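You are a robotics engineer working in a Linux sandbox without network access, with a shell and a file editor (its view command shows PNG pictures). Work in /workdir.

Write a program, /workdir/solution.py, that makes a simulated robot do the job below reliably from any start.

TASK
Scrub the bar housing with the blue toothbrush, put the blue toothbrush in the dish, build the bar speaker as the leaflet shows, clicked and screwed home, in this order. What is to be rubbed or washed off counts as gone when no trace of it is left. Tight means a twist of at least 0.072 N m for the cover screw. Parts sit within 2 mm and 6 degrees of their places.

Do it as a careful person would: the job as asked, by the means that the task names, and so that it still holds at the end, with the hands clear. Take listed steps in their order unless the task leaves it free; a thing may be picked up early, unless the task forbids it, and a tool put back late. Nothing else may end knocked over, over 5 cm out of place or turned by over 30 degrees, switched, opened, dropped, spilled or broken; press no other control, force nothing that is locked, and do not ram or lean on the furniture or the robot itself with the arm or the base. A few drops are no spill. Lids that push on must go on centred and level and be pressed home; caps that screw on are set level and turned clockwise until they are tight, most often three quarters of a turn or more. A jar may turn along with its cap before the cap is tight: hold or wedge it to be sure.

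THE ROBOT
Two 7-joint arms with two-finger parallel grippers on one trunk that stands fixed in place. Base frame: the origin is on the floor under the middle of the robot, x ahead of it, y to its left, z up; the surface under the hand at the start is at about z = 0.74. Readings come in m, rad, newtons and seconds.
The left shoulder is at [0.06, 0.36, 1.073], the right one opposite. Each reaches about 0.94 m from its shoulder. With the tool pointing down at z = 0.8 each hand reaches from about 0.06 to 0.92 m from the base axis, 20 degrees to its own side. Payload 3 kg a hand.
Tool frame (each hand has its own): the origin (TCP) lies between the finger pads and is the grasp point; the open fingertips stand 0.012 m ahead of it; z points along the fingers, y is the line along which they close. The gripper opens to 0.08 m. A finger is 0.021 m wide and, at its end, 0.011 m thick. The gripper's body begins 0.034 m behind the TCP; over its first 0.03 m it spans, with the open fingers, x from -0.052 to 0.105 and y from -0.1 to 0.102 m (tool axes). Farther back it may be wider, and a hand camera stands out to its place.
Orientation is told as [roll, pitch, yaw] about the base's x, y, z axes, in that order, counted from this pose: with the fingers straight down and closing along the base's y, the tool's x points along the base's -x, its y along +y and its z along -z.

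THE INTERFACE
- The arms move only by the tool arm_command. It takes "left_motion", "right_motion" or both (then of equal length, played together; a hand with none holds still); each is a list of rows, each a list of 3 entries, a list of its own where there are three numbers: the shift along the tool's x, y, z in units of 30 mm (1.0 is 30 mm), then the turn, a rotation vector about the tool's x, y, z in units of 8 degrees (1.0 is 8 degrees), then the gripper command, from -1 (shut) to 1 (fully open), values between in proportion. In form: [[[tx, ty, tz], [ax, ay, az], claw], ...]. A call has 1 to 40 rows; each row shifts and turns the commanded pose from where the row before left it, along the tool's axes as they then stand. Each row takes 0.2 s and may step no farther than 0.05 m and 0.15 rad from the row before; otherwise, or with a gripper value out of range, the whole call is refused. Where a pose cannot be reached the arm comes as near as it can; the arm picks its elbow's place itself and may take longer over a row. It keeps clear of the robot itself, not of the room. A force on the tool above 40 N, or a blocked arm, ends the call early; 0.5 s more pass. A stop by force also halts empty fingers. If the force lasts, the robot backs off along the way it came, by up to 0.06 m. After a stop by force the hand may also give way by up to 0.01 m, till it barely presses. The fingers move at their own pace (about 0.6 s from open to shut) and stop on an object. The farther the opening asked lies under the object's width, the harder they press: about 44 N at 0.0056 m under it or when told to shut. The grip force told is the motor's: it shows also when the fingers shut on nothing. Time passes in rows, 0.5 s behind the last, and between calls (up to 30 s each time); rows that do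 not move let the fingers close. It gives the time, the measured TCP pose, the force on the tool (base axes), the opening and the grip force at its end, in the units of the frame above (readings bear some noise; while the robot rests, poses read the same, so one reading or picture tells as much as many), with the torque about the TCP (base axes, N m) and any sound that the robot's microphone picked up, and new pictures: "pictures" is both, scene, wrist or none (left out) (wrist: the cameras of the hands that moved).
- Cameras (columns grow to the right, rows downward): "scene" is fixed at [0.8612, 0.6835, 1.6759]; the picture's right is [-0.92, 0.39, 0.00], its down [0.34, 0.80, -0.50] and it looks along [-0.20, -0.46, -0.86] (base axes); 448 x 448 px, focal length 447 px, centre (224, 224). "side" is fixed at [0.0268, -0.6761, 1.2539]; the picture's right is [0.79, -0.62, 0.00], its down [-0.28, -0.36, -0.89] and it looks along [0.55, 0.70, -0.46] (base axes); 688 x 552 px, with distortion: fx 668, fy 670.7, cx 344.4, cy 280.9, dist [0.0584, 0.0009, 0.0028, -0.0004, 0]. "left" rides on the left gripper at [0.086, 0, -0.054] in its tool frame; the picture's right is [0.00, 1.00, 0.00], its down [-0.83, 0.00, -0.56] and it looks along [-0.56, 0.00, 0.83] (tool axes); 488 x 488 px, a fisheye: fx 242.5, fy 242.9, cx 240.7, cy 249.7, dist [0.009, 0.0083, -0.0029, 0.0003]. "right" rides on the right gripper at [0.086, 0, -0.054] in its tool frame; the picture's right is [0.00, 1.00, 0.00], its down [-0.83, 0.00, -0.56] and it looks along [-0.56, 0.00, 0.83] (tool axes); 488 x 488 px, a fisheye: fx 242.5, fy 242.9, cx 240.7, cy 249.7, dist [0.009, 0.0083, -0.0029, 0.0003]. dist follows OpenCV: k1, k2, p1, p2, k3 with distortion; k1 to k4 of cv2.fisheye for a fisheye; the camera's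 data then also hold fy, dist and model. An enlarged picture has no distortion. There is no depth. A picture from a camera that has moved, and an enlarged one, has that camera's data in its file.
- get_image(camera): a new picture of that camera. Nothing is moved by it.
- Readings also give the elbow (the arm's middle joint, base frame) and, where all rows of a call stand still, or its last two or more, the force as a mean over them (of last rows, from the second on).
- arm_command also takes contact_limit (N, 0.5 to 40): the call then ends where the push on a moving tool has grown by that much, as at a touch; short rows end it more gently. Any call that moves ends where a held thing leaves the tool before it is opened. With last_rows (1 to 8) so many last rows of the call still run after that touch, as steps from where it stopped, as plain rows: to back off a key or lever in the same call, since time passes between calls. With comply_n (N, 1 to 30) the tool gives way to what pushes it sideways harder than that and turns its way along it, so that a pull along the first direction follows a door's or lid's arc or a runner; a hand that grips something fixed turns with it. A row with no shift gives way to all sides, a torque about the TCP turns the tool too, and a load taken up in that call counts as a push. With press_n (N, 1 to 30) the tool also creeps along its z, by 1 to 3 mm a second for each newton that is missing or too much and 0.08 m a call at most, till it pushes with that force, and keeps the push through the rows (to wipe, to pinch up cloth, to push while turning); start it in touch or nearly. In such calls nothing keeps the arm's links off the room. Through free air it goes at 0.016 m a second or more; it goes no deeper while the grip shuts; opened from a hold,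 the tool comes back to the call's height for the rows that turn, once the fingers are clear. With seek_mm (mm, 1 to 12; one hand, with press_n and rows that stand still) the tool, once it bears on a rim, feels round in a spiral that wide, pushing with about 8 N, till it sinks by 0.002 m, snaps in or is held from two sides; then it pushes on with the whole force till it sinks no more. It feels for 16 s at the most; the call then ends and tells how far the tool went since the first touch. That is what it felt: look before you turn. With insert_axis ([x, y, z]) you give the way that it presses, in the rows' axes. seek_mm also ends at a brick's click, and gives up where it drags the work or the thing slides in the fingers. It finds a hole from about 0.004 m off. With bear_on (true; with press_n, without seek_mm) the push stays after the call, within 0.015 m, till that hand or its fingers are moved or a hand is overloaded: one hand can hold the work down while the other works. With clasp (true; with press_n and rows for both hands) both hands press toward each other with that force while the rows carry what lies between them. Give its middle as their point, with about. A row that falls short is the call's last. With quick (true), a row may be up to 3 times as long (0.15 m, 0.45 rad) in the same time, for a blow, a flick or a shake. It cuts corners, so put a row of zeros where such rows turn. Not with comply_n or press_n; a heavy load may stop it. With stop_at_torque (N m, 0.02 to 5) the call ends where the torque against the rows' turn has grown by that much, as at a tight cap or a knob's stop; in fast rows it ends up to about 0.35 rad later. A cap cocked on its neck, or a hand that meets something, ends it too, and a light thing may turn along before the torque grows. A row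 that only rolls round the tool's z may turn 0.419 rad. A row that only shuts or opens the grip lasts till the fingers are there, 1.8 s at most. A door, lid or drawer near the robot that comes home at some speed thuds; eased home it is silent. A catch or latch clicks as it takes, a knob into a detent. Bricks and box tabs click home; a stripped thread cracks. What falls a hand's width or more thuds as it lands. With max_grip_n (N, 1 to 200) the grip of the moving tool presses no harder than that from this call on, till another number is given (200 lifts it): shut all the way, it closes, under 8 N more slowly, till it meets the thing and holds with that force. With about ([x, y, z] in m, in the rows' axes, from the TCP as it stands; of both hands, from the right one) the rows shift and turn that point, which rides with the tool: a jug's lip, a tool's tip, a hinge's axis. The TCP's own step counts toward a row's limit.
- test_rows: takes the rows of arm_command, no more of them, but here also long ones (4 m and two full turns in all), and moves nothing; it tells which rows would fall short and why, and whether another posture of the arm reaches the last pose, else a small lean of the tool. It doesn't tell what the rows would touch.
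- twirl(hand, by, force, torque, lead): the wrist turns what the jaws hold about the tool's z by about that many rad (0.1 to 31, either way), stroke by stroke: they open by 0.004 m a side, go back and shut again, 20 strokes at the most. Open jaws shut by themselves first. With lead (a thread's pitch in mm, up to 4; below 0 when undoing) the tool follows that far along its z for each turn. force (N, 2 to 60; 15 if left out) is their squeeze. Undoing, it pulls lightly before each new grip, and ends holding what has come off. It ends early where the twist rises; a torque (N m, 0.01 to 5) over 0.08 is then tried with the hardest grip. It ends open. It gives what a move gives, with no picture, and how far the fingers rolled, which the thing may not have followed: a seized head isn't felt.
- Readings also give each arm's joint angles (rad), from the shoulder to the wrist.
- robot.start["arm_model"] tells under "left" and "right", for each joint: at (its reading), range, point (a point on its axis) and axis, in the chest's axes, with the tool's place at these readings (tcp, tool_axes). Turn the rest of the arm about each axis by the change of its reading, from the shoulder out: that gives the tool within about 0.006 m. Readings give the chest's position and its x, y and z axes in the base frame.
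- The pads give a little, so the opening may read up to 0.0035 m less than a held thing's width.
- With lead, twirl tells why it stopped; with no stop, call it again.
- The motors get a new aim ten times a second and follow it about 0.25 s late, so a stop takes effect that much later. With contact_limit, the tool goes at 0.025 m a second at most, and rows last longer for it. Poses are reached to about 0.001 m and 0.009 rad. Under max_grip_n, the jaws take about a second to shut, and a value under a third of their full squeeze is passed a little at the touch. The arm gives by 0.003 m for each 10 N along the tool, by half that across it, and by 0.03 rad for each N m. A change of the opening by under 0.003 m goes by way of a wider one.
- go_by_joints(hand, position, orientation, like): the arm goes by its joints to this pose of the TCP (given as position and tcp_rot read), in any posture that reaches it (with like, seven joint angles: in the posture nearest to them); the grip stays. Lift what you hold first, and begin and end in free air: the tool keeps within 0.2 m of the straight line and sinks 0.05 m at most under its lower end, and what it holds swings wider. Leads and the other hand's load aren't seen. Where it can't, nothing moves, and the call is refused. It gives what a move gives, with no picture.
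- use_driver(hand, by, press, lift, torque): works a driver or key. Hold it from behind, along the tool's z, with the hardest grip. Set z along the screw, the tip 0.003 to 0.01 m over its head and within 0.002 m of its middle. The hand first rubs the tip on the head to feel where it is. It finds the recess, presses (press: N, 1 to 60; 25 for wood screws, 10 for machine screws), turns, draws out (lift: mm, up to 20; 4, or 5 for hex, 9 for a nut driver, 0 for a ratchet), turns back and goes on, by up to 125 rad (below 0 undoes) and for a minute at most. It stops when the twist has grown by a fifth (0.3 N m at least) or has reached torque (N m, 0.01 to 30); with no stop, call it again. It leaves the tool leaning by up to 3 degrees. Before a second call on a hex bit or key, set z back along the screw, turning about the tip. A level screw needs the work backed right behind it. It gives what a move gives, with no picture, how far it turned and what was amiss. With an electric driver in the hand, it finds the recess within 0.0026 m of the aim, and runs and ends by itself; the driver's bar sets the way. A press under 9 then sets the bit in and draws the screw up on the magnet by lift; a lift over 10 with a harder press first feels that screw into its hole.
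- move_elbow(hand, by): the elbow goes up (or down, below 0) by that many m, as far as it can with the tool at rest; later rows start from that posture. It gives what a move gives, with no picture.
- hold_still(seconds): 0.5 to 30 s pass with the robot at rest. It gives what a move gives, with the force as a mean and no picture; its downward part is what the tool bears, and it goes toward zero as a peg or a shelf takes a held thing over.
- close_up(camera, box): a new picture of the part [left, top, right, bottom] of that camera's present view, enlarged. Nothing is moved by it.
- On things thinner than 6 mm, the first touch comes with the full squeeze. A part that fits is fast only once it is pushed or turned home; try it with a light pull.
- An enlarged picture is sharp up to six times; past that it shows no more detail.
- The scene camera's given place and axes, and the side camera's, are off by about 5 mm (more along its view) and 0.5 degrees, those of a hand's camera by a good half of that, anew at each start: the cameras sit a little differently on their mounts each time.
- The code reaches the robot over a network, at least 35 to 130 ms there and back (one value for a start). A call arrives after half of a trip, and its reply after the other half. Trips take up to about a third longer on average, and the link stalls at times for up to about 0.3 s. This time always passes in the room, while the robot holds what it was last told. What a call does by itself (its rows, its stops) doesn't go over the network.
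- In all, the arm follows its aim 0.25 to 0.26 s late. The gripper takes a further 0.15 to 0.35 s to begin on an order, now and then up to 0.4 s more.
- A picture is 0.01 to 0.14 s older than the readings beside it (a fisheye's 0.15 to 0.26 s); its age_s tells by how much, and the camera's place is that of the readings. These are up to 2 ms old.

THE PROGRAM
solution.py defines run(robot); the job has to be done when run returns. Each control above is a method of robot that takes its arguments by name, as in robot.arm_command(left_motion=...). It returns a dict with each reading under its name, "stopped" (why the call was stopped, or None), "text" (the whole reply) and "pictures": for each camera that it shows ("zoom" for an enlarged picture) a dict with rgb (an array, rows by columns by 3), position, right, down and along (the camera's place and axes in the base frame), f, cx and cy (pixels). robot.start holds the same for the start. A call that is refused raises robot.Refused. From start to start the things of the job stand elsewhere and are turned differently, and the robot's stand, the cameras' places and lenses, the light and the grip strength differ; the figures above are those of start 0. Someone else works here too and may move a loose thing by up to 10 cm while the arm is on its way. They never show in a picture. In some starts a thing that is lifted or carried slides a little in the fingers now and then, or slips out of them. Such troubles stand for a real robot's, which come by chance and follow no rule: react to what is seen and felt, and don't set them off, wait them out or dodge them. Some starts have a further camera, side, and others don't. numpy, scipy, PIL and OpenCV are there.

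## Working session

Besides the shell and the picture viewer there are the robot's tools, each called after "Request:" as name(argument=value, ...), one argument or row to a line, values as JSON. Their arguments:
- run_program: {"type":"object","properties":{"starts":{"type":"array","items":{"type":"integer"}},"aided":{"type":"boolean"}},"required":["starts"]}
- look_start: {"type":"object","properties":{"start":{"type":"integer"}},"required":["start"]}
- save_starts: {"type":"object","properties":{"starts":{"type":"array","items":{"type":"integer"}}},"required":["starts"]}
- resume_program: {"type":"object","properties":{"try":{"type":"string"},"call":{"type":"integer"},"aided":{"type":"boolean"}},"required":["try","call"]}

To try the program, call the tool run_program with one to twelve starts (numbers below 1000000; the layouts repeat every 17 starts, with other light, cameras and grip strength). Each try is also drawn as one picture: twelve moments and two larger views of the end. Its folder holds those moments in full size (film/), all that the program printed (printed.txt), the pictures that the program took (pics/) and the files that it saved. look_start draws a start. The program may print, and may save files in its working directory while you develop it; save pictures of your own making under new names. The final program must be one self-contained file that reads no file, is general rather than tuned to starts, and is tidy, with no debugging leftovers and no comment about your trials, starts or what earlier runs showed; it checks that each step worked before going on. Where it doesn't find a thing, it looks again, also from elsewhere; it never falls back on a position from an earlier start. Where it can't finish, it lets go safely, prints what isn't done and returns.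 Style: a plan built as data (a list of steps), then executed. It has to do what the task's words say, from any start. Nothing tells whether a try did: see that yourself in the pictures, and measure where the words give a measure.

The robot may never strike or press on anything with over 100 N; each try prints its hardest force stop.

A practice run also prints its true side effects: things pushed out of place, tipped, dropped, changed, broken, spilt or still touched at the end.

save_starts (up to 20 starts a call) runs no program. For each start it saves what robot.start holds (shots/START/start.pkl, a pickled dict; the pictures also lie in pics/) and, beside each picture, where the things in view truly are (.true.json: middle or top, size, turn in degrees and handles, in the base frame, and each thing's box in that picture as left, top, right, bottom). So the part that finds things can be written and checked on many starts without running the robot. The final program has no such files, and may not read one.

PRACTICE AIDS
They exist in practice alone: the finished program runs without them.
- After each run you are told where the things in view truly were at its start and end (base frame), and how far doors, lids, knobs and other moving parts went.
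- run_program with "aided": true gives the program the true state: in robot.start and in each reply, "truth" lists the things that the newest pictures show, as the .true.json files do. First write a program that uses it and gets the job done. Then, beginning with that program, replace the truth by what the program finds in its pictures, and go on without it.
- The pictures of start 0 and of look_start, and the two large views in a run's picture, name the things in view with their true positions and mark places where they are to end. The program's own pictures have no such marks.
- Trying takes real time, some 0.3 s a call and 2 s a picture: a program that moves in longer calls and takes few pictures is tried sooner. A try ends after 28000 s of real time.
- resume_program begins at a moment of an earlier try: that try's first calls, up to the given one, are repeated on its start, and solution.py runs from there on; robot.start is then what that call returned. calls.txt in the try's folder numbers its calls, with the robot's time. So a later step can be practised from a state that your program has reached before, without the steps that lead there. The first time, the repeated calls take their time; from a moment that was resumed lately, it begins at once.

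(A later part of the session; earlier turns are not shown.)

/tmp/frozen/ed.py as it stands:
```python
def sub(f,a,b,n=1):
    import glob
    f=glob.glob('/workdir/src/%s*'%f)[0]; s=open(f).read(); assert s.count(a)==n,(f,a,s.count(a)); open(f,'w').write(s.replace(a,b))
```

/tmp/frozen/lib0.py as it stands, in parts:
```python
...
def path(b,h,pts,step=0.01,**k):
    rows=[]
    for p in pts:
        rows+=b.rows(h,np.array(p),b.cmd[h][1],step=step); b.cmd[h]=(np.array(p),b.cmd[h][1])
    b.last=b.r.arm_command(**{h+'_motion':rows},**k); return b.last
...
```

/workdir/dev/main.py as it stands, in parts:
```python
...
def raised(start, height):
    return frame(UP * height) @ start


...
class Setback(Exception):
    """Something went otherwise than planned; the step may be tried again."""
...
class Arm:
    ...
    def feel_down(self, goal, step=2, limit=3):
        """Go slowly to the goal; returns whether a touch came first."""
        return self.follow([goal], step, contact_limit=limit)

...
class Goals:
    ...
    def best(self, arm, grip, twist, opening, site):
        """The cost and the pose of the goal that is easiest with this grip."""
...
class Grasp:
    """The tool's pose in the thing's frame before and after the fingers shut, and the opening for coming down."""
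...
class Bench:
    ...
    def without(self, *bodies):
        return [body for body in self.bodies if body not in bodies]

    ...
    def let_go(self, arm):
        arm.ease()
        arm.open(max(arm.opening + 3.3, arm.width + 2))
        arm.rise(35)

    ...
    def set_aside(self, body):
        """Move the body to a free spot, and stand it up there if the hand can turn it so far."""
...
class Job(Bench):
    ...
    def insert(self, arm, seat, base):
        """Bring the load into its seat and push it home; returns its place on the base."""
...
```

```bash
cd /workdir; cat src/7_bench.py
```

```text
# ---------------------------------------------------------------------------------------------------------------------
# Finding, taking and setting down

LOOSE = [(COVER, 1), (DISH, 1), (BOARD, 1), (BRUSH, 1), (BATTERY, 1), (TUBE, 2), (DRIVER, 2), (CLAMP, 2), (GASKET, 2),
         (PLUG, 1), (FOOT, 2), (SCREW, 4)]
WORK_AREA = np.array([(-140, -620), (480, 600)])  # around the housing
BACKGROUND = np.array([(200, -400), (600, 400)])
TALLEST, LOW = 235, 25  # the heights of the tallest thing that may stand on the mat, and of the usual ones


@dataclass(frozen=True)
class Seat:
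    """Where a kind belongs on a base, how hard it is pushed home, and from how high at the most it is let go."""
    kind: Kind
    base: Kind
    place: tuple
    push: float = 3
    clicks: bool = False
    drop: float = 0
    slack: float = 1.2  # how far above its place it may be felt to stop
    play: float = 3.5  # how far to the side it may be seen to sit
    leeway: tuple = ((pose(), 0),)  # changes of the place that will do, with their costs

    def goals(self, base):
        turns = [pose(yaw=yaw) for yaw in np.arange(self.kind.turns) * 360 / self.kind.turns]
        poses, costs = zip(*[(raised(base.pose @ frame(self.place) @ change @ turn, self.drop), cost)
                             for change, cost in self.leeway for turn in turns])
        return Goals(np.array(poses), np.array(costs, float))


class Bench:
    """What is known of the bench, and the two arms that work at it."""

    def __init__(self, robot):
        self.left, self.right = Arm(robot, "left"), Arm(robot, "right")
        self.bodies = []  # all that is known to be there
        self.mounted = []  # the housing, and what moves with it
        self.leads = []  # doubtful sightings
        self.litter = Relief([], BENCH)  # whatever else is seen on the mat
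        self.shunned = []  # tool poses of the grasps that the present step has tried
        self.veer = 0  # the yaw that is added to all looks, so that each try of a step sees things from elsewhere
        self.ground = TABLE + TALLEST  # until the tall things are known, they may be anywhere
        self.area = None

    def one(self, kind):
        return next(body for body in [*self.mounted, *self.bodies] if body.kind is kind)

    def without(self, *bodies):
        return [body for body in self.bodies if body not in bodies]

    def arms_for(self, point):
        """Both arms, first the one on the point's side of the housing."""
        middle = self.mounted[0].middle[1] if self.mounted else 0
        return [self.left, self.right][::1 if point[1] > middle - 1 else -1]

    def park(self, arm):
        goal = frame(arm.shoulder * (1, 1.8, 1) + (290, 0, -20)) @ DOWN
        if norm(arm.tool[:3, 3] - goal[:3, 3]) > 20:
            self.move(arm, goal)

    def travel(self, arm, goal):
        """Bring the tool to the goal, with the other arm out of the way."""
        self.park(self.right if arm is self.left else self.left)
        self.move(arm, goal)

    def move(self, arm, goal):
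        """Go straight up, over all that is in the way, and straight down to the goal."""
        relief, way = Relief(self.without(arm.load), BENCH, self.ground), arm.way_to(goal)
        lack = np.maximum(16 - np.minimum(relief.headroom(arm.tips(way), 20), relief.headroom(arm.bulk(way), 20)), 0)
        way[:, 2, 3] = arched(way[:, 2, 3] + lack)
        arm.follow([way[0]] * 3 * int(lack[0] > 1) + list(way[1:]), rest=1)
        if lack[-1] > 1 and arm.feel_down(goal, 5, 6):
            arm.rise(15)
            raise Setback(f"the {arm.name} hand met something on its way down")

    def look(self, arm, point, size, distance=None, yaw=0, lean=0):
        others = self.without(arm.load)
        screens = [body for body in others if body.gap(point) > 1]
        distance = distance or max(170, 0.9 * size)
        relief = Relief(others, BENCH, self.ground)
        self.travel(arm, vantage(arm, point, distance, yaw + self.veer, lean, relief, screens))
        view = arm.picture(point, size)
        view.hand += [replace(arm.load)] if arm.load else []
        return view

    def examine(self, arm, body, turn=0):
        """Pictures from above and from the side: of the body, or of both its ends if it is long."""
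        size, distance = np.clip(2 * body.shape.radius + 50, 90, 150), 270 if arm.load else 140
        ends, yaw = [(0, 150, 0), (0, -150, 0)] if body.shape.radius > 150 else [(0, 0, 0)], arm.yaw + turn
        return [self.look(arm, carried(body.pose, body.shape.middle + end), size, distance, yaw, lean)
                for end, leans in zip(ends, [(35, 0), (0, 35)]) for lean in leans]

    def find_housing(self):
        """Look for the housing from where the hands are, then from other places."""
        area = np.array([(250, -450), (900, 450)])
        views = [arm.picture(arm.tool[:3, 3] * (1, 0.5, 0) + UP * TABLE, 560) for arm in (self.left, self.right)]
        for point in [None, *(np.array([x, y, TABLE]) for x in (450, 620) for y in (120, -120))]:
            if point is not None:
                views.append(self.look(self.arms_for(point)[0], point, 500, 400))
            for fit in search(FULL_NEST, views, area, [])[:1]:
                if fit.good:
                    self.mounted = [Body(HOUSING, fit.body.pose @ pose(yaw=180 * (fit.body.pose[0, 0] < 0)))]
                    self.bodies = [Body(NEST, fit.body.pose), *self.mounted]
                    return
        raise Setback("the housing is not to be seen")

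    def survey(self, shift=(0, 0), yaw=0):
        """Pictures of the whole work area from above."""
        places = [(x, y) for k, y in enumerate(range(440, -441, -220)) for x in (0, 270)[::(-1) ** k]]
        points = [np.r_[self.mounted[0].middle[:2] + place + shift, TABLE] for place in places]
        return [self.look(self.arms_for(point)[0], point, 340, 370, yaw) for point in points]

    def note(self, kind, count, views, area=None, floor=TABLE):
        """Search the views for that many of the kind; what is sure goes among the bodies, the rest among the leads."""
        fits = search(kind, views, self.area if area is None else area, self.bodies, count, floor)
        sure = [fit.body for fit in fits[:count] if fit.good]
        self.bodies += sure
        self.leads += [fit.body for fit in fits if fit.body not in sure and fit.quality > 0.4 * kind.least]
        return sure

    def note_litter(self, views, low, high):
        """Note what the views show on the mat between these corners, apart from the known bodies."""
        grid = Grid(BENCH.low + np.multiply(BENCH.index(low), BENCH.cell), high, BENCH.cell)
        maps, seen = mosaic(views, ["mat"], grid, TABLE + 8, self.bodies)
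        bare = Relief(self.bodies, grid).under(grid.places(), 4) == TABLE
        strange = cv2.morphologyEx((seen & bare & (maps["mat"] < 0.1)).astype(np.uint8), cv2.MORPH_OPEN, grid.disc(2))
        self.litter.heights[BENCH.index(grid.places()[seen | ~bare])] = TABLE + 16.0 * strange[seen | ~bare]
        self.litter.widened.clear()

    def calibrate(self, arm):
        """Measure the housing from several sides, and with it where the camera sits on the hand."""
        housing = self.mounted[0]
        views = [self.look(arm, carried(housing.pose, (0, arm.side * y, 20)), 150, 180, yaw, lean)
                 for y, yaw, lean in [(140, -90, 30), (140, 60, 30), (0, 0, 25), (-140, -45, 0)]]
        fit, arm.eye.mount = max((fit_mount(replace(housing, pose=housing.pose @ pose(yaw=flip)), views,
                                            [self.one(NEST)]) for flip in (0, 180)), key=lambda entry: entry[0].edges)
        if fit.edges < 0.5 or norm(change_between(MOUNT, arm.eye.mount)[3:]) > 1.3:
            arm.eye.mount = MOUNT
            raise Setback(f"the {arm.name} camera's pictures of the housing do not agree")
        housing.pose, housing.views = fit.body.pose, housing.views + tuple(views)

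    def look_around(self):
        self.ground = TABLE + TALLEST
        self.find_housing()
        views = self.survey()
        self.area = mat_area(views, self.mounted[0].middle[:2] + WORK_AREA)
        for kind, area in [(TOOL_BLOCK, self.area), (LEAFLET, self.mounted[0].middle[:2] + BACKGROUND)]:
            if not self.note(kind, 1, views, area):
                views += self.survey((40, 60), -120)
                if not self.note(kind, 1, views, area):
                    raise Setback(f"the {kind.name} is not to be seen")
        self.note_drivers(views)
        self.ground, self.leads = TABLE + LOW, []
        self.calibrate(self.right)
        self.calibrate(self.left)
        self.area = mat_area(views, self.area + [[-15], [15]])
        self.refit(self.one(TOOL_BLOCK), views, (2, 2, 0, 0, 0, 1))
        self.refit(self.one(LEAFLET), views, (3, 4, 0, 0, 0, 1))
        for kind, count in LOOSE:
            self.note(kind, count, views)
        self.note_litter(views, *self.area)

    def note_drivers(self, views):
        """Tell by their colours in which of the block's two holes each driver stands."""
        stand = self.one(TOOL_BLOCK)
        orders = [[Body(kind, stand.pose @ pose(yaw=flip) @ pose(0, y, 6)) for kind, y in
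                   [(ELECTRIC_DRIVER, 42), (HAND_DRIVER, -42)]] for flip in (0, 180)]
        drivers = max(orders, key=lambda order: sum(view.colour_match(body, body.pose[None], [])[0][0]
                                                    for body in order for view in views))
        stand.pose = drivers[0].pose @ pose(0, -42, -6)
        self.bodies += drivers

    def refit(self, body, views, spread=(1.2, 1.2, 0, 0, 0, 0.3)):
        """Measure a known body anew; all that is mounted moves as one."""
        fit = measure([Guess(body, spread)], views, self.without(body))
        if fit.good:
            change = fit.body.pose @ inv(body.pose)
            for moved in self.mounted if body in self.mounted else [body]:
                moved.pose = change @ moved.pose
        return fit.good

    def floors(self, point, reach, *without):
        """The heights of the wide surfaces within that reach of the point, the widest first."""
        wide = [body for body in self.without(*without) if body.shape.radius > 100 and body.kind is not LEAFLET]
        heights = Relief(wide, around(point, reach, 1)).heights
        levels, counts = np.unique(heights // 4, return_counts=True)
        return [float(np.median(heights[heights // 4 == levels[k]])) for k in np.argsort(-counts)
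                if counts[k] > 0.04 * heights.size]

    def inspect(self, lead, reach):
        """Look down on the lead's place; returns the thing, if it is within that reach, as one of the bodies."""
        self.bodies, kind = self.without(lead), lead.kind
        size = 2 * (kind.shape.radius + reach) + 30
        view = self.look(self.arms_for(lead.middle)[0], lead.middle, size)
        area = np.clip(lead.middle[:2] + [[-reach], [reach]], *self.area)
        fits = [fit for floor in self.floors(lead.middle, reach)
                for fit in search(kind, [view], area, self.bodies, floor=floor) if fit.good]
        found = [fit.body for fit in sorted(fits, key=lambda fit: -fit.quality)[:1]]
        self.bodies += found
        self.note_litter([view], lead.middle - size / 2, lead.middle + size / 2)
        return found[0] if found else None

    def find(self, kind, first=None):
        """A loose thing of this kind, seen from close by. Looks where it was, then around there, then everywhere."""
        for shift, yaw in [(None, None), ((50, 70), -150), ((-20, -70), 60)]:
            if shift:
                self.note(kind, 1, self.survey(shift, yaw))
            known = [body for body in self.without(*self.mounted) if body.kind is kind]
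            for lead in sorted(known, key=lambda body: body is not first):
                body = self.inspect(lead, 15)
                if not body and (lead := self.inspect(lead, 115)):
                    body = self.inspect(lead, 15)
                if body:
                    return body
            for lead in [lead for lead in self.leads if lead.kind is kind]:
                self.leads.remove(lead)
                if body := self.inspect(lead, 15):
                    return body
        raise Setback(f"the {kind.name} is not to be seen")

    def choose_grasp(self, body, goals, shunned):
        """The arm that is to take the body to one of the goals, and its grasp; or None."""
        site = Site(self.bodies, body.middle, self.litter)
        goal_site = Site(self.without(body), goals.poses[0, :3, 3], self.litter)
        for arm in self.arms_for(body.middle):
            if grasp := best_grasp(arm, body, site, goals, goal_site, shunned):
                return arm, grasp

    def look_again(self, arm, body):
        """Measure the body anew, with a further picture from where the hand is."""
        view, others = arm.picture(body.middle, min(2 * body.shape.radius + 30, 160)), self.without(body)
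        floor = self.floors(body.middle, 4, body)[0]
        guesses = [Guess(body, (1, 1, 1, 1, 1, 0 if spins(body.kind, body.pose) else 2), None, 0.88, TABLE),
                   *ways_to_lie(body, floor, 1, 2), *other_rests(body, floor)]
        fit = measure(guesses, [*body.views, view], others, tries=6)
        if not refine(Guess(fit.body, np.zeros(6)), [view], others).good:
            body.views = ()
            raise Setback(f"the {body.kind.name} is no longer where it was seen")
        body.pose, body.views = fit.body.pose, (*body.views, view)

    def take(self, body, goals):
        """Take hold of the body in a way that suits the goals; returns the arm that holds it, or None if none can."""
        shunned = list(self.shunned)
        for _ in range(3):
            if not (choice := self.choose_grasp(body, goals, shunned)):
                return None
            (arm, grasp), seen = choice, body.pose
            self.shunned.append(body.pose @ grasp.before)
            arm.open(grasp.opening)
            self.travel(arm, raised(body.pose @ grasp.before, 40))
            self.look_again(arm, body)
            if norm(change_between(seen, body.pose) / (2, 2, 2, 4, 4, 4)) < 1:
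                break
        tool, body.views = body.pose @ grasp.before, ()
        arm.follow([raised(tool, 30)])
        touched = arm.feel_down(tool, 5, 4)
        if touched and (arm.tool - tool)[2, 3] > 2:
            arm.rise(30)
            raise Setback(f"a finger met something beside the {body.kind.name}")
        if not touched and norm(arm.tool[:3, 3] - tool[:3, 3]) > 1.0:
            arm.follow([tool])
        off = change_between(np.eye(4), inv(arm.tool) @ tool) * (1, 0, 1, 0, 1, 0)
        arm.shut(grasp.grip.force)
        if not -3.5 < arm.opening - grasp.grip.width < 2:
            arm.open(grasp.opening)
            arm.rise(30)
            raise Setback(f"the fingers missed the {body.kind.name}")
        arm.load, arm.hold = body, nudged(np.eye(4), off) @ inv(grasp.after)
        arm.width, arm.origin = grasp.grip.width, arm.tool
        return arm

    def check_hold(self, arm, view):
        """Measure how the load sits in the fingers: as before, squared up by the pads, or after sliding in them."""
        pads, skew = view.tool @ pose(z=8), np.degrees(np.arcsin(arm.hold[1, 2] * np.sign(arm.hold[2, 2])))
        guesses = []
        for share in np.linspace(0, 1, int(abs(skew) / 3) + 1):
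            body = replace(arm.load, pose=pads @ pose(roll=share * skew) @ pose(z=-8) @ arm.hold)
            guesses += [Guess(body, (0.5, 0.3 + abs(skew) / 20, 0.15, 1, 1.2, 1), pads),
                        Guess(body, (3, 0.4, 3, 2, 6, 2), pads, odds=0.7)]
        fit = measure(guesses, [view], [], len(guesses))
        if fit.edges < 0.4:
            slid = [Guess(replace(arm.load, pose=pads @ pose(pitch=pitch) @ pose(z=-8) @ arm.hold),
                          (4, 0.5, 4, 3, 5, 3), pads) for pitch in range(-30, 31, 15)]
            fit = max(fit, measure(slid, [view], []), key=lambda fit: fit.edges)
        if fit.edges > 0.35:
            arm.hold = inv(view.tool) @ fit.body.pose
            arm.load.pose = arm.tool @ arm.hold
        return fit.edges > 0.35

    def lack(self, arm, tool, side, below):
        """By how much the tool pose must be raised for the fingers and the load to have that much room."""
        relief = Relief(self.without(arm.load), around(carried(tool, arm.hold[:3, 3]), arm.load.shape.radius + 90, 0.5))
        return below - relief.headroom(arm.tips(tool), side)

    def best_goal(self, arm, goals):
        site = Site(self.without(arm.load), goals.poses[0, :3, 3], self.litter)
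        for ease in (0, 3):
            grip, width = inv(arm.hold) @ pose(z=-ease), arm.width - ease
            cost, goal = goals.best(arm, grip, arm.posture(arm.tool)[2], width, site)
            if np.isfinite(cost):
                return goal
        raise Setback(f"the {arm.load.kind.name} cannot be set down as it is held")

    def let_go(self, arm):
        arm.ease()
        arm.open(max(arm.opening + 3.3, arm.width + 2))
        arm.rise(35)

    def put_back(self, arm):
        """Set the load down where it was taken."""
        self.travel(arm, raised(arm.origin, 20))
        arm.feel_down(raised(arm.origin, -1), 3)
        self.let_go(arm)

    def free_spot(self, arm):
        """A place on the mat that is within easy reach of the arm and has much room around it."""
        places, heights = BENCH.places(TABLE), np.maximum(Relief(self.bodies, BENCH).heights, self.litter.heights)
        heights[((places[..., :2] < self.area[0]) | (places[..., :2] > self.area[1])).any(-1)] += 10
        room = np.min([BENCH.cell * cv2.distanceTransform((heights < TABLE + high).astype(np.uint8), cv2.DIST_L2, 3)
                       - more for high, more in [(1, 0), (25, 50), (60, 130)]], axis=0)
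        worth = np.minimum(room, 70) - 0.1 * np.abs(norm((places - arm.shoulder)[..., :2], axis=-1) - 450)
        return places[np.unravel_index(worth.argmax(), worth.shape)]

    def set_aside(self, body):
        """Move the body to a free spot, and stand it up there if the hand can turn it so far."""
        arm = self.arms_for(body.middle)[0]
        spot = self.free_spot(arm)
        self.note_litter([self.look(arm, spot, 260)], spot - 130, spot + 130)
        spot = self.free_spot(arm)
        poses = np.array([frame(spot) @ pose(yaw=yaw) @ resting(body.kind, rest)
                          for rest in body.kind.rests for yaw in range(0, 360, 15)])
        poses = poses[poses[:, 0, 2] > -0.01]
        goals = Goals(poses, angle_between(poses[:, :3, 2], UP) / 12)
        if not (arm := self.take(body, goals)):
            raise Setback(f"neither hand can take the {body.kind.name} as it lies")
        goal = self.best_goal(arm, goals)
        self.travel(arm, raised(goal, 15) @ inv(arm.hold))
        self.check_hold(arm, arm.picture(body.middle, 2 * min(body.shape.radius, 50) + 50))
        arm.feel_down(raised(goal, -3) @ inv(arm.hold))
        self.let_go(arm)
```

```bash
cd /workdir; cat src/8_job.py; cat dev/wrap.py
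```

```text
# ---------------------------------------------------------------------------------------------------------------------
# The job

BRISTLES = np.array([0, -92, 0])  # the foremost tips, in the brush's frame
BRUSH_SLOPE = 37
STROKE = 7
SCREW_SET, SCREW_HOME = 2.3, -3.0  # the height of a screw's tip in the cover's frame
DRIVER_LEANS = [(pose(), 0), *((pose(yaw=way) @ pose(roll=lean) @ pose(yaw=-way), 2 * lean)
                               for lean in (2, 4, 6) for way in range(0, 360, 45))]
IN_DISH = tuple((pose(x, y, 12 + z + 1.6 * slope, -slope, roll) @ pose(z=-12, yaw=turn),
                 (y - x) / 10 + abs(roll) / 8 + (z + 1.6 * slope) / 2 + turn / 90)
                for x, y, z, roll, slope, turn in product((0, -10, -19), (0, 13), (2, 7, 13, 20, 28, 36, 45, 55),
                                                          (12, 0, -12, -19, -26, -33, -40), (0, 8, 16), (0, 180)))


class Job(Bench):
    """The steps of the job. Each may be tried again after a setback, and goes on from the state that it finds."""

    def __init__(self, robot):
        super().__init__(robot)
        self.at_work = None  # the thing that the present step has begun with
        self.stain = None
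        self.driver_place = None  # in the tool block's frame

    def holding(self, kind, goals):
        """The arm that holds a thing of this kind, which is picked up first if need be."""
        for arm in (self.left, self.right):
            if arm.load and arm.load.kind is kind:
                return arm
        for _ in range(3):
            if not (self.at_work and self.at_work.views):
                self.at_work = self.find(kind, self.at_work)
            if arm := self.take(self.at_work, goals):
                return arm
            self.set_aside(self.at_work)
        raise Setback(f"neither hand can bring the {kind.name} to its place")

    def dirt(self, views, contrast):
        """The points of the housing's floor, in its frame, that are yellower than the rest by the contrast."""
        housing = self.one(HOUSING)
        grid = around((0, 0), (40, 170), 1)
        points = grid.places(FLOOR + 0.2)
        bare = Relief([Body(HOUSING, pose())], grid, 0).under(points, 3) < FLOOR + 1
        bare &= np.hypot(points[..., 0], np.abs(points[..., 1]) - 118) > 28
        placed, stained = carried(housing.pose, points[bare]), np.zeros(grid.size, np.uint8)
        for view in views:
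            shown = view.shows(placed, self.bodies)
            if shown.sum() > 300:
                tint = sample(blurred(view.tint, 2), view.project(placed)[0][:, None])[:, 0]
                yellow = tint[:, 0] - tint[:, 1]
                stained[bare] |= shown & (yellow > np.quantile(yellow[shown], 0.4) + contrast)
        return points[cv2.morphologyEx(stained, cv2.MORPH_OPEN, grid.disc(2)) > 0]

    def brush_pose(self, x, y, height):
        """The brush across the housing, head down, with its foremost bristles that high over this place."""
        return self.one(HOUSING).pose @ pose(x, y, FLOOR + height, BRUSH_SLOPE, 0, 90) @ frame(-BRISTLES)

    def rub(self, arm, x, y):
        """Rub to and fro over this place of the floor, a bout at a time, as the brush gives way in the fingers."""
        for _ in range(2):
            self.travel(arm, self.brush_pose(x, y, 30) @ inv(arm.hold))
            view = arm.picture(carried(arm.load.pose, (0, -20, 12)), 130)
            self.check_hold(arm, view)
            self.refit(self.one(HOUSING), [view])
            tool = arm.line_up(self.brush_pose(x, y, 0) @ inv(arm.hold), carried(arm.hold, BRISTLES))
            if arm.feel_down(raised(tool, 6), 5) or not arm.feel_down(raised(tool, -6), limit=2):
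                raise Setback("the bristles do not find the floor")
            along = STROKE * self.one(HOUSING).pose[:3, 0]
            arm.press(2, [frame(along * way) @ arm.aim for way in (1, -1) * 9 + (0,)], STROKE + 0.1, rest=0)
            arm.rise(20)

    def scrub(self):
        housing = self.one(HOUSING)
        if self.stain is None:
            self.stain = self.dirt(housing.views, 0.15)
        if not len(self.stain):
            self.stain = self.dirt([self.look(self.left, housing.middle + (0, y, 0), 200, lean=30) for y in (-90, 90)], 0.1)
        if not len(self.stain):
            raise Setback("no dirt is to be seen in the housing")
        y, dirt = np.median(self.stain[:, 1]), self.stain
        arm = self.holding(BRUSH, Goals(self.brush_pose(0, y, 0)[None], np.zeros(1)))
        for _ in range(4):
            for x in np.unique(np.clip(np.round(dirt[:, 0] / 20), -1, 1)) * 19:
                self.rub(arm, x, y)
            views = []
            for side in SIGNS:
                self.travel(arm, self.brush_pose(100, y + 55 * side, 70) @ inv(arm.hold))
                views.append(arm.picture(carried(housing.pose, (0, y, FLOOR)), 110))
            dirt = self.dirt(views, 0.06)
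            dirt = dirt[norm(dirt[:, None] - self.stain, axis=2).min(1) < 2]
            if not len(dirt):
                return
        raise Setback("some dirt is left")

    def lay_in_dish(self):
        seat, dish = Seat(BRUSH, DISH, (0, 0, 4), leeway=IN_DISH), self.find(DISH)
        arm = self.holding(BRUSH, seat.goals(dish))
        brush = arm.load
        arm.feel_down(self.hover(arm, seat, dish) @ inv(arm.hold), 4, 2)
        self.let_go(arm)
        brush.pose, dish = dish.pose, self.find(DISH)
        grid = around(dish.middle, 130, 1)
        maps, _ = mosaic(dish.views, ["blue"], grid, TABLE + 12, [])
        within = (np.abs(carried(inv(dish.pose), grid.places())[..., :2]) < (31, 115)).all(-1)
        if (maps["blue"][within] > 0.5).sum() < 150:
            raise Setback("the toothbrush is not in the dish")

    def hover(self, arm, seat, base):
        """Hold the load just over its seat and measure both; returns the pose that it is to have."""
        goal = inv(base.pose) @ self.best_goal(arm, seat.goals(base))
        tool = base.pose @ goal @ inv(arm.hold)
        self.travel(arm, raised(tool, self.lack(arm, tool, 6, 6)))
        view = arm.picture(arm.load.pose[:3, 3], np.clip(2 * arm.load.shape.radius + 50, 90, 150))
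        if not self.check_hold(arm, view) and not self.veer:
            raise Setback(f"the {seat.kind.name} does not sit in the fingers as it should")
        if not self.refit(base, [view]) and base.kind is DISH:
            raise Setback("the dish is no longer where it was seen")
        return base.pose @ goal

    def insert(self, arm, seat, base):
        """Bring the load into its seat and push it home; returns its place on the base."""
        for _ in range(3):
            goal = self.hover(arm, seat, base)
            tool, arm.clicked = arm.line_up(goal @ inv(arm.hold), arm.hold[:3, 3]), False
            if not arm.feel_down(raised(tool, max(self.lack(arm, tool, 1.5, 2), 2)), 3):
                arm.feel_down(raised(tool, -3 - seat.drop))
            for effort in range(4):
                down = (arm.load.pose - goal)[2, 3] < seat.slack
                if arm.clicked or (down and not seat.clicks and (effort or not seat.push)):
                    return inv(base.pose) @ raised(goal, -seat.drop)
                if not seat.push or effort == 3:
                    break
                arm.press(seat.push + 4 * effort * down, **({"seek_mm": 3} if effort and not down else {}))
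            arm.ease()
            arm.rise(10)
        raise Setback(f"the {seat.kind.name} does not go home")

    def sits(self, arm, part, base, place, play):
        """Look whether the part is at this place of the base, and note where it is."""
        tilt, round_ = min(40 / part.shape.radius, 1), part.kind.turns == 24
        for turn in (0, 100):
            part.pose = base.pose @ place
            views = self.examine(arm, part, turn)
            self.refit(base, views)
            part.pose = base.pose @ place
            guesses = [Guess(part, (1.2, 1.2, 0.5, tilt, tilt, 0 if round_ else 1.5)),
                       Guess(part, (4, 4, 4, 6 * tilt, 6 * tilt, 0 if round_ else 5), odds=0.8)]
            fit = measure(guesses, views, self.without(part, arm.load))
            miss, high = change_between(part.pose, fit.body.pose), (fit.body.corners - part.corners)[:, 2].max()
            if fit.good:
                part.pose, part.views = fit.body.pose, tuple(views[::-1])
                if norm(miss[:2]) < play and high < 1.8 and norm(miss[3:]) < 5.5:
                    return True
        return False

    def mount(self, seat):
        base = self.one(seat.base)
        arm = self.holding(seat.kind, seat.goals(base))
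        part = arm.load
        try:
            place = self.insert(arm, seat, base)
        except Setback:
            if arm.load:
                self.put_back(arm)
            raise
        self.let_go(arm)
        seen = self.sits(arm, part, base, place, seat.play)
        if not (arm.clicked if seat.clicks else seen):
            raise Setback(f"the {seat.kind.name} does not sit in its place")
        self.mounted.append(part)

    def measure_housing(self):
        housing = self.one(HOUSING)
        if not self.refit(housing, self.examine(self.left, housing), (1.5, 1.5, 0, 0, 0, 0.5)):
            raise Setback("the housing is no longer where it was seen")

    def take_driver(self):
        tool, stand = self.one(ELECTRIC_DRIVER), self.one(TOOL_BLOCK)
        tool.views = [self.look(self.right, tool.pose[:3, 3] + UP * 150, 230, yaw=yaw, lean=30) for yaw in (-60, 30)]
        self.refit(stand, tool.views, (2, 2, 0, 0, 0, 1))
        fit = measure([Guess(replace(tool, pose=stand.pose @ pose(0, 42, 6, yaw=yaw)), (0.7, 0.7, 0.5, 1.5, 1.5, 8),
                             stand.pose @ pose(0, 42, 6)) for yaw in (0, 90, 180, 270)], tool.views, self.without(tool))
        if not fit.good:
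            raise Setback("the electric driver is not in its block")
        tool.pose = fit.body.pose
        self.driver_place = levelled(inv(stand.pose) @ tool.pose, UP)[:3, :3]
        if self.take(tool, Goals(tool.pose[None], np.zeros(1))) is not self.right:
            raise Setback("the right hand cannot take the electric driver")

    def tighten(self, place):
        if not self.right.load:
            self.take_driver()
        arm, cover = self.right, self.one(COVER)
        screw = min((body for body in self.mounted if body.kind is SCREW),
                    key=lambda body: norm(body.pose[:2, 3] - carried(cover.pose, (*place, 0))[:2]))
        seat = Seat(ELECTRIC_DRIVER, SCREW, (0, 0, 13.8), leeway=[(lean @ pose(yaw=yaw), cost) for lean, cost in DRIVER_LEANS
                                                                 for yaw in range(0, 360, 45)])
        goal = self.best_goal(arm, seat.goals(screw))
        self.travel(arm, raised(goal, 8) @ inv(arm.hold))
        view = arm.picture(goal[:3, 3], 70)
        self.check_hold(arm, view)
        fit = measure([Guess(screw, (1, 1, 0.1, 2, 2, 0))], [view], self.without(screw))
        goal[:3, 3] = carried((fit.body if fit.good else screw).pose, seat.place)
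        arm.follow([arm.line_up(raised(goal, 5) @ inv(arm.hold), arm.hold[:3, 3])], rest=1)
        arm.call("use_driver", hand=arm.name, by=125, press=10, lift=4, torque=0.2)
        arm.aim = arm.tool
        arm.rise(15)
        if not self.sits(arm, screw, cover, pose(*place, SCREW_HOME), 2):
            raise Setback("the screw is not home")

    def return_driver(self):
        seat = Seat(ELECTRIC_DRIVER, TOOL_BLOCK, (0, 42, 6), slack=5, leeway=[(frame(axes=self.driver_place), 0)])
        self.insert(self.right, seat, self.one(TOOL_BLOCK))
        self.let_go(self.right)

    def hands_clear(self):
        for arm in (self.left, self.right):
            if arm.load:
                self.put_back(arm)
            self.park(arm)


def mounting(kind, base, *places, **how):
    return [(f"fit the {kind.name}", Job.mount, Seat(kind, base, place, **how)) for place in places]


PLAN = [
    ("look around", Job.look_around),
    ("scrub the housing", Job.scrub),
    ("put the toothbrush in the dish", Job.lay_in_dish),
    *mounting(BATTERY, HOUSING, (0, 56, FLOOR)),
    *mounting(GASKET, HOUSING, (0, 118, FLOOR), (0, -118, FLOOR), push=0, drop=11.5, play=1.7),
    *mounting(BOARD, HOUSING, (0, 0, 25.6)),
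    *mounting(DRIVER, HOUSING, (0, 118, 17.7), (0, -118, 17.7), play=1.7),
    *mounting(PLUG, BOARD, (11, -8, 3), push=12, clicks=True),
    *mounting(CLAMP, HOUSING, (0, 118, 30.8), (0, -118, 30.8), push=6, clicks=True),
    *mounting(TUBE, HOUSING, (0, 181, FLOOR), (0, -181, FLOOR), push=10),
    ("measure the housing", Job.measure_housing),
    *mounting(COVER, HOUSING, (0, 0, 31.1), push=6),
    *mounting(FOOT, COVER, (0, 181, 22.3), (0, -181, 22.3), push=10, clicks=True),
    *mounting(SCREW, COVER, *((*place, SCREW_SET) for place in SCREW_PLACES), push=2),
    *(("tighten a cover screw", Job.tighten, place) for place in SCREW_PLACES),
    ("put the electric driver back", Job.return_driver),
    ("take the hands clear", Job.hands_clear),
]


def carry_out(job, name, action, *arguments):
    """Do one step of the plan, with further tries after setbacks; returns whether it is done."""
    job.at_work, job.shunned = None, []
    for job.veer in (0, 60, -60, 120, -120, 30):
        try:
            action(job, *arguments)
            return True
        except Setback as setback:
            print(f"{name}: {setback}")
    return False


def run(robot):
    job = Job(robot)
    for number, step in enumerate(PLAN):
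        if not carry_out(job, *step):
            carry_out(job, *PLAN[-1])
            print("Not done:", "; ".join(name for name, *_ in PLAN[number:-1]))
            return
    print("The job is done.")
"""development wrapper: logs, saves views and fits, pickles the state at each step for resuming"""
import sys,os,time,pickle,glob,traceback
os.environ['OMP_NUM_THREADS']='1'; os.environ['OPENBLAS_NUM_THREADS']='1'
sys.path.insert(0,'/workdir/dev')
import main
from main import *
cv2.setNumThreads(1)
np.set_printoptions(precision=1,suppress=True,linewidth=200)
KINDS={k.name:k for k in vars(main).values() if isinstance(k,Kind)}
def kind_named(n): return KINDS[n]
Kind.__reduce__=lambda k:(kind_named,(k.name,))
def _vs(v):
    d={k:x for k,x in v.__dict__.items() if k not in('tint','slopes','maps','rgb')}; d['rgb']=v.rgb.astype(np.uint8); return d
def _vset(v,d): v.__dict__.update(d); v.rgb=v.rgb.astype(np.float32); v.maps={}
View.__getstate__=_vs; View.__setstate__=_vset
Arm.__getstate__=lambda a:{k:x for k,x in a.__dict__.items() if k not in('robot','reading')}
def xyz(T): return np.r_[T[:3,3]-[0,0,TABLE],Rotation.from_matrix(T[:3,:3]).as_euler('xyz',degrees=True)]
class S: calls=0; t0=time.time(); sim=0; n=0; truth=None; f=None; depth=0; job=None
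def log(*a):
    print('%4d %4.0f %4.0f'%(S.calls,S.sim,time.time()-S.t0),*a,file=S.f,flush=True)
class Spy:
    def __init__(s,r): s.r=r; s.start=r.start; s.Refused=r.Refused
    def __getattr__(s,n):
        def f(**k):
            S.calls+=1; x=getattr(s.r,n)(**k); S.sim=x.get('time_s',S.sim)
            if x.get('truth'): S.truth=x['truth']
            h=k.get('hand') or ('left' if 'left_motion' in k else 'right' if 'right_motion' in k else None)
            extra=[l[:150] for l in x['text'].split('\n') if not l.startswith(('left_','right_','chest','time_s','stops so far')) and 'joints allow' not in l and 'changed by as much' not in l] if n!='close_up' else []
            if h: log('   .',n[:3],h[0],len(k.get(h+'_motion',[])),*['%s=%s'%(a[:5],b) for a,b in k.items() if a in('contact_limit','press_n','seek_mm')],np.array(x[h+'_position'])*1000-[0,0,740],np.degrees(x[h+'_tcp_rot']),'F',np.array(x[h+'_force']),'o%.1f'%(x[h+'_opening']*1000),'TOUCH' if 'as much' in (x['stopped'] or '') else '',*extra)
            elif extra: log('   .',n,*extra)
            return x
        return f
def patch(owner,name,after=None,before=None):
    old=getattr(owner,name)
    def new(*a,**k):
        if before: before(*a,**k)
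        r=old(*a,**k)
        if after: after(r,*a,**k)
        return r
    setattr(owner,name,new)
def saved(v,arm,*a,**k):
    S.n+=1; v.name='v%03d'%S.n; v.truth=S.truth; pickle.dump(v,open('v/%s.pkl'%v.name,'wb')); log('  pic',v.name,arm.name)
def fitted(f,guesses,views,others,*a,**k):
    if S.depth: return
    names=[v.name for v in views]
    log('  fit',f.body.kind.name,xyz(f.body.pose),'d',change_between(guesses[0].body.pose,f.body.pose),'e%.2f c%.2f o%.2f n%d'%(f.edges,f.colour,f.odds,f.seen),'' if f.good else 'BAD',*names[-3:])
    pickle.dump(([replace(g,body=replace(g.body,views=())) for g in guesses],names,[replace(b,views=()) for b in others],replace(f,body=replace(f.body,views=()))),open('v/f%04d_%s_%s.pkl'%(S.calls,names[-1] if names else '',f.body.kind.name.replace(' ','_')),'wb'))
def searching(*a,**k): S.depth+=1
def searched(fs,kind,views,area,others,*a,**k):
    S.depth-=1; log('  search',kind.name,*['| %s e%.2f c%.2f q%.2f'%(xyz(f.body.pose),f.edges,f.colour,f.quality) for f in fs[:6]],views[-1].name)
    if fs and len(views)==1: pickle.dump(([],[views[0].name],[replace(b,views=()) for b in others],replace(fs[0],body=replace(fs[0].body,views=()))),open('v/f%04d_%s_%s.pkl'%(S.calls,views[0].name,kind.name.replace(' ','_')),'wb'))
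def grasped(g,arm,body,*a,**k):
    log('  grasp',body.kind.name,arm.name,*(['none'] if g is None else [xyz(raised(g.before@DOWN,TABLE)),'open %.0f cost %.1f'%(g.opening,g.cost)]))
def truth_line(job):
    T={}
    for t in S.truth or []: T.setdefault(t['name'],[]).append(t)
    if 'bar housing' not in T: return
    h=T['bar housing'][0]; H=pose(h['centre'][0]*1000,h['centre'][1]*1000,TABLE,yaw=h['yaw']+90); out=[]
    for n,ts in T.items():
        for t in ts:
            if 'centre' in t and n!='bar housing':
                p=carried(inv(H),np.array(t['centre'])*1000)
                if abs(p[0])<48 and abs(p[1])<200 and n.split()[-1][:4] in job_name(): out.append('%s %s yaw %.0f tilt %s'%(n,p.round(0),t['yaw']+90,t['tilt']))
    if out: log('  truth',*out)
def job_name(): return S.step
def install():
    os.makedirs('v',exist_ok=True); S.f=open('log.txt','w')
    patch(Arm,'picture',saved); patch(main,'measure',fitted); patch(main,'search',searched,searching); patch(main,'best_grasp',grasped)
    patch(Bench,'calibrate',lambda r,b,arm:log('  calib',arm.name,np.round(change_between(np.eye(4),inv(MOUNT)@arm.eye.mount),2).tolist(),xyz(b.mounted[0].pose)))
    patch(Job,'dirt',lambda r,*a:log('  dirt',len(r),*([r.min(0),r.max(0)] if len(r) else [])))
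    patch(Job,'sits',lambda r,j,arm,part,base,place,play:log('  sits',r,change_between(base.pose@place,part.pose),'clicked',arm.clicked))
    patch(Setback,'__init__',lambda r,e,*a:log('SETBACK',*a))
def run(robot,state=None,first=0,last=999,steps=None,go_on=False):
    install(); spy=Spy(robot)
    if state:
        job,first,S.calls,S.n=pickle.load(open(state,'rb')); r=spy.hold_still(seconds=.5)
        for a in (job.left,job.right): a.robot,a.reading=spy,r; a.aim=a.tool
        for f in glob.glob(os.path.dirname(state)+'/v/v*.pkl'):
            if int(f[-7:-4])<=S.n: os.symlink(os.path.realpath(f),'v/'+os.path.basename(f))
    else: job=Job(spy)
    S.job=job
    for number,step in enumerate(PLAN):
        if number<first or number>last or (steps and number not in steps): continue
        pickle.dump((job,number,S.calls,S.n),open('s%02d.pkl'%number,'wb')); log('STEP',number,step[0])
        S.step=step[0]
        try: ok=carry_out(job,*step); truth_line(job)
        except Exception: log(traceback.format_exc()); print(traceback.format_exc()[-600:]); ok=False
        if not ok:
            print('FAILED at',number,step[0])
            if job.left.load or job.right.load or number==0 or not go_on: break
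    else: pickle.dump((job,min(last+1,number+1),S.calls,S.n),open('s%02d.pkl'%min(last+1,number+1),'wb'))
    print('calls',S.calls,'sim',S.sim,'real %.0f'%(time.time()-S.t0))
```

```bash
cd /workdir; cp -r src dev/src_ctx9a; cat dev/ed.py; cat > /tmp/e1.py <<'P'
import sys; sys.path.insert(0,'/workdir/dev')
from ed import sub
sub('6','''    best = Grasp()
    ways = [(5 * rank''','''    best, bar = Grasp(), Grasp.cost  # the bar counts on part of the tightness at the goal that the best grasp has
    ways = [(7 * rank''')
sub('6','''        if least >= best.cost:
''','''        if least >= bar:
''')
sub('6','near = (costs < best.cost)','near = (costs < bar)')
sub('6','picks = picks[bounds[picks] < best.cost]','picks = picks[bounds[picks] < bar]')
sub('6','''                if bounds[pick] + room < best.cost:''','''                if bounds[pick] + room < bar:''')
sub('6','''GAPS[which][0], cost)
''','''GAPS[which][0], cost)
                        bar = 0.4 * cost + 0.6 * (bounds[pick] + room)
''')
sub('4','norm(other.body.middle - fit.body.middle) < size]','norm(other.body.middle - fit.body.middle) < max(size, 12)]')
sub('7','''        return next(body for body in [*self.mounted, *self.bodies] if body.kind is kind)
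''','''        for body in [*self.mounted, *self.bodies]:
            if body.kind is kind:
                return body
        raise Setback(f"the {kind.name} is missing")
''')
sub('7','''        self.veer = 0  #''','''        self.unfit = []  # what the present try has found and cannot take
        self.veer = 0  #''')
sub('7','self.without(*self.mounted) if body.kind is kind]','self.without(*self.mounted, *self.unfit) if body.kind is kind]')
sub('7','''and stand it up there if the hand can turn it so far."""''','''and stand it up there if the hand can turn it so far.
        Returns whether a hand could take it."""''')
sub('7','''            raise Setback(f"neither hand can take the {body.kind.name} as it lies")
''','''            return False
''')
sub('7','''        arm.feel_down(raised(goal, -3) @ inv(arm.hold))
        self.let_go(arm)
''','''        arm.feel_down(raised(goal, -3) @ inv(arm.hold))
        self.let_go(arm)
        return True
''')
sub('8','''            self.set_aside(self.at_work)
''','''            if not self.set_aside(self.at_work):
                print(f"neither hand can take the {kind.name} as it lies")
                self.unfit.append(self.at_work)
                self.at_work = None
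''')
sub('8','''        try:
            action(job, *arguments)
''','''        job.unfit = []
        try:
            action(job, *arguments)
''')
P
python3 /tmp/e1.py; dev/go "go_on=True"; cat dev/plan.py; export OMP_NUM_THREADS=1; time python3 dev/plan.py 0 1 4
```

```text
def sub(f,a,b,n=1):
    import glob
    f=glob.glob('/workdir/src/%s*'%f)[0]; s=open(f).read(); assert s.count(a)==n,(f,a,s.count(a)); open(f,'w').write(s.replace(a,b))
"""plan.py layouts: offline grasp planning for every part"""
import sys; sys.path.insert(0,'/workdir/dev')
import wrap; from wrap import *
def show(g): return 'none' if g is None else '%s open %.0f cost %.1f'%(xyz(raised(g.before@DOWN,TABLE)).round(0),g.opening,g.cost)
for s in map(int,sys.argv[1:]):
    job,truth=pickle.load(open(f'/tmp/lay/{s}.pkl','rb')); st=pickle.load(open(f'/workdir/shots/{s}/start.pkl','rb'))
    for a in (job.left,job.right): a.reading=st
    H=job.one(HOUSING); t0=time.time(); worst=0; job.one(BRUSH).pose=pose(*(H.pose[:2,3]+(245,159)),TABLE+9.5)
    def test(b,goals):
        global worst
        t=time.time(); c=job.choose_grasp(b,goals,[]); t=time.time()-t
        rel=(xyz(b.pose)-np.r_[H.pose[:2,3],0,0,0,0]).round(0)
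        if c is None or c[1].cost>float(os.environ.get('C',6)) or t>4:
            print(s,b.kind.name,rel,*([c[0].name,show(c[1]),'tool',xyz(b.pose@c[1].before@DOWN)[3:].round(0)] if c else ['NONE']),'%.1fs'%t,flush=True)
        if c is None:
            arm=job.arms_for(b.middle)[0]; spot=job.free_spot(arm)
            poses = np.array([frame(spot) @ pose(yaw=yaw) @ resting(b.kind, rest) for rest in b.kind.rests for yaw in range(0, 360, 15)]); poses = poses[poses[:, 0, 2] > -0.01]
            t=time.time(); c=job.choose_grasp(b,Goals(poses, angle_between(poses[:, :3, 2], UP) / 12),[]); print('    aside',spot[:2]-H.pose[:2,3],show(c and c[1]),'%.1fs'%(time.time()-t))
        return c
    try:
        b=job.one(BRUSH); c=test(b,Goals(job.brush_pose(0,-55,0)[None],np.zeros(1)))
        g=Seat(BRUSH, DISH, (0, 0, 4), leeway=IN_DISH).goals(job.one(DISH)); arm=c[0]
        cost,goal=g.best(arm,c[1].after,np.array(0.),12.5,Site(job.without(b),g.poses[0,:3,3],job.litter)); b.pose=goal
        if cost>8: print(s,'dish cost %.1f'%cost)
    except Exception as e: print(s,'brush',repr(e))
    for name,act,*seat in PLAN[3:22]:
        if not seat: continue
        seat=seat[0]; bs=[x for x in job.without(*job.mounted) if x.kind is seat.kind]
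        goals=seat.goals(job.one(seat.base))
        if bs: b=bs[0]; test(b,goals)
        else: b=Body(seat.kind,pose()); job.bodies.append(b); print(s,'no',seat.kind.name)
        b.pose=raised(goals.poses[0],-seat.drop); job.mounted.append(b)
    tool=job.one(ELECTRIC_DRIVER); c=test(tool,Goals(tool.pose[None],np.zeros(1)))
    if c:
      for b in job.mounted[-4:]:
        seat = Seat(ELECTRIC_DRIVER, SCREW, (0, 0, 13.8), leeway=[(lean @ pose(yaw=yaw), cost) for lean, cost in DRIVER_LEANS for yaw in range(0, 360, 45)])
        g=seat.goals(b); cost,goal=g.best(job.right,c[1].after,np.array(0.),41,Site(job.without(tool),g.poses[0,:3,3],job.litter))
        if cost>2: print(s,'driver at',b.pose[:2,3],'cost %.1f'%cost,xyz(goal)[3:])
    print(s,'done %.0fs'%(time.time()-t0),flush=True)
0 toothbrush [245. 159.  10.   0.   0.   0.] left [ -1.  22.  14.  10.  -4. -90.] open 22 cost 24.0 tool [ 10.  -4. -90.] 0.6s
0 battery [  41. -312.    4.  -14.   -0.   72.] right [16.  0. 23.  0. -0.  0.] open 32 cost 11.4 tool [-14.  -0.  72.] 2.5s
0 clamp [368. 307.  -0.   0.   0. 140.] left [  2. -17.  29.  10.  10.  90.] open 26 cost 19.9 tool [  10.   10. -130.] 1.6s
0 driver at [553.5 251. ] cost 2.5 [0. 0. 0.]
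0 done 20s
1 toothbrush [245. 159.  10.   0.   0.   0.] left [  1.  19.  18.  -5.  -4. -90.] open 22 cost 9.4 tool [ -5.  -4. -90.] 0.6s
1 battery [  20. -302.    8.   -0.   -0.  112.] right [16.  0. 23.  0. -0.  0.] open 32 cost 10.2 tool [ -0.  -0. 112.] 4.8s
1 main board [ -59. -329.   -0.    0.    0.  -84.] right [-9. 16. 20.  0. -0. 90.] open 26 cost 8.4 tool [ 0. -0.  6.] 1.1s
1 screw [ 145. -306.    0.    0.    0.    0.] right [ -6.   0.  21.   0.  51. 180.] open 19 cost 24.1 tool [ -0.  51. 180.] 8.1s
1 done 31s
4 toothbrush [245. 159.  10.   0.   0.   0.] left [ -1.  23.  18.   5. -12. -90.] open 22 cost 16.6 tool [  5. -12. -90.] 0.8s
4 battery [  42. -417.    8.   -0.   -0.   29.] right [16.  0. 23.  0. -0.  0.] open 32 cost 10.3 tool [-0. -0. 29.] 3.3s
4 blue plug [ 138. -426.    2.   -6.    5.  149.] right [   3.    1.   24.    0.  -20. -156.] open 46 cost 12.8 tool [  4. -27.  -8.] 1.7s
4 done 20s
real	1m13.299s
user	1m12.238s
sys	0m0.868s
```

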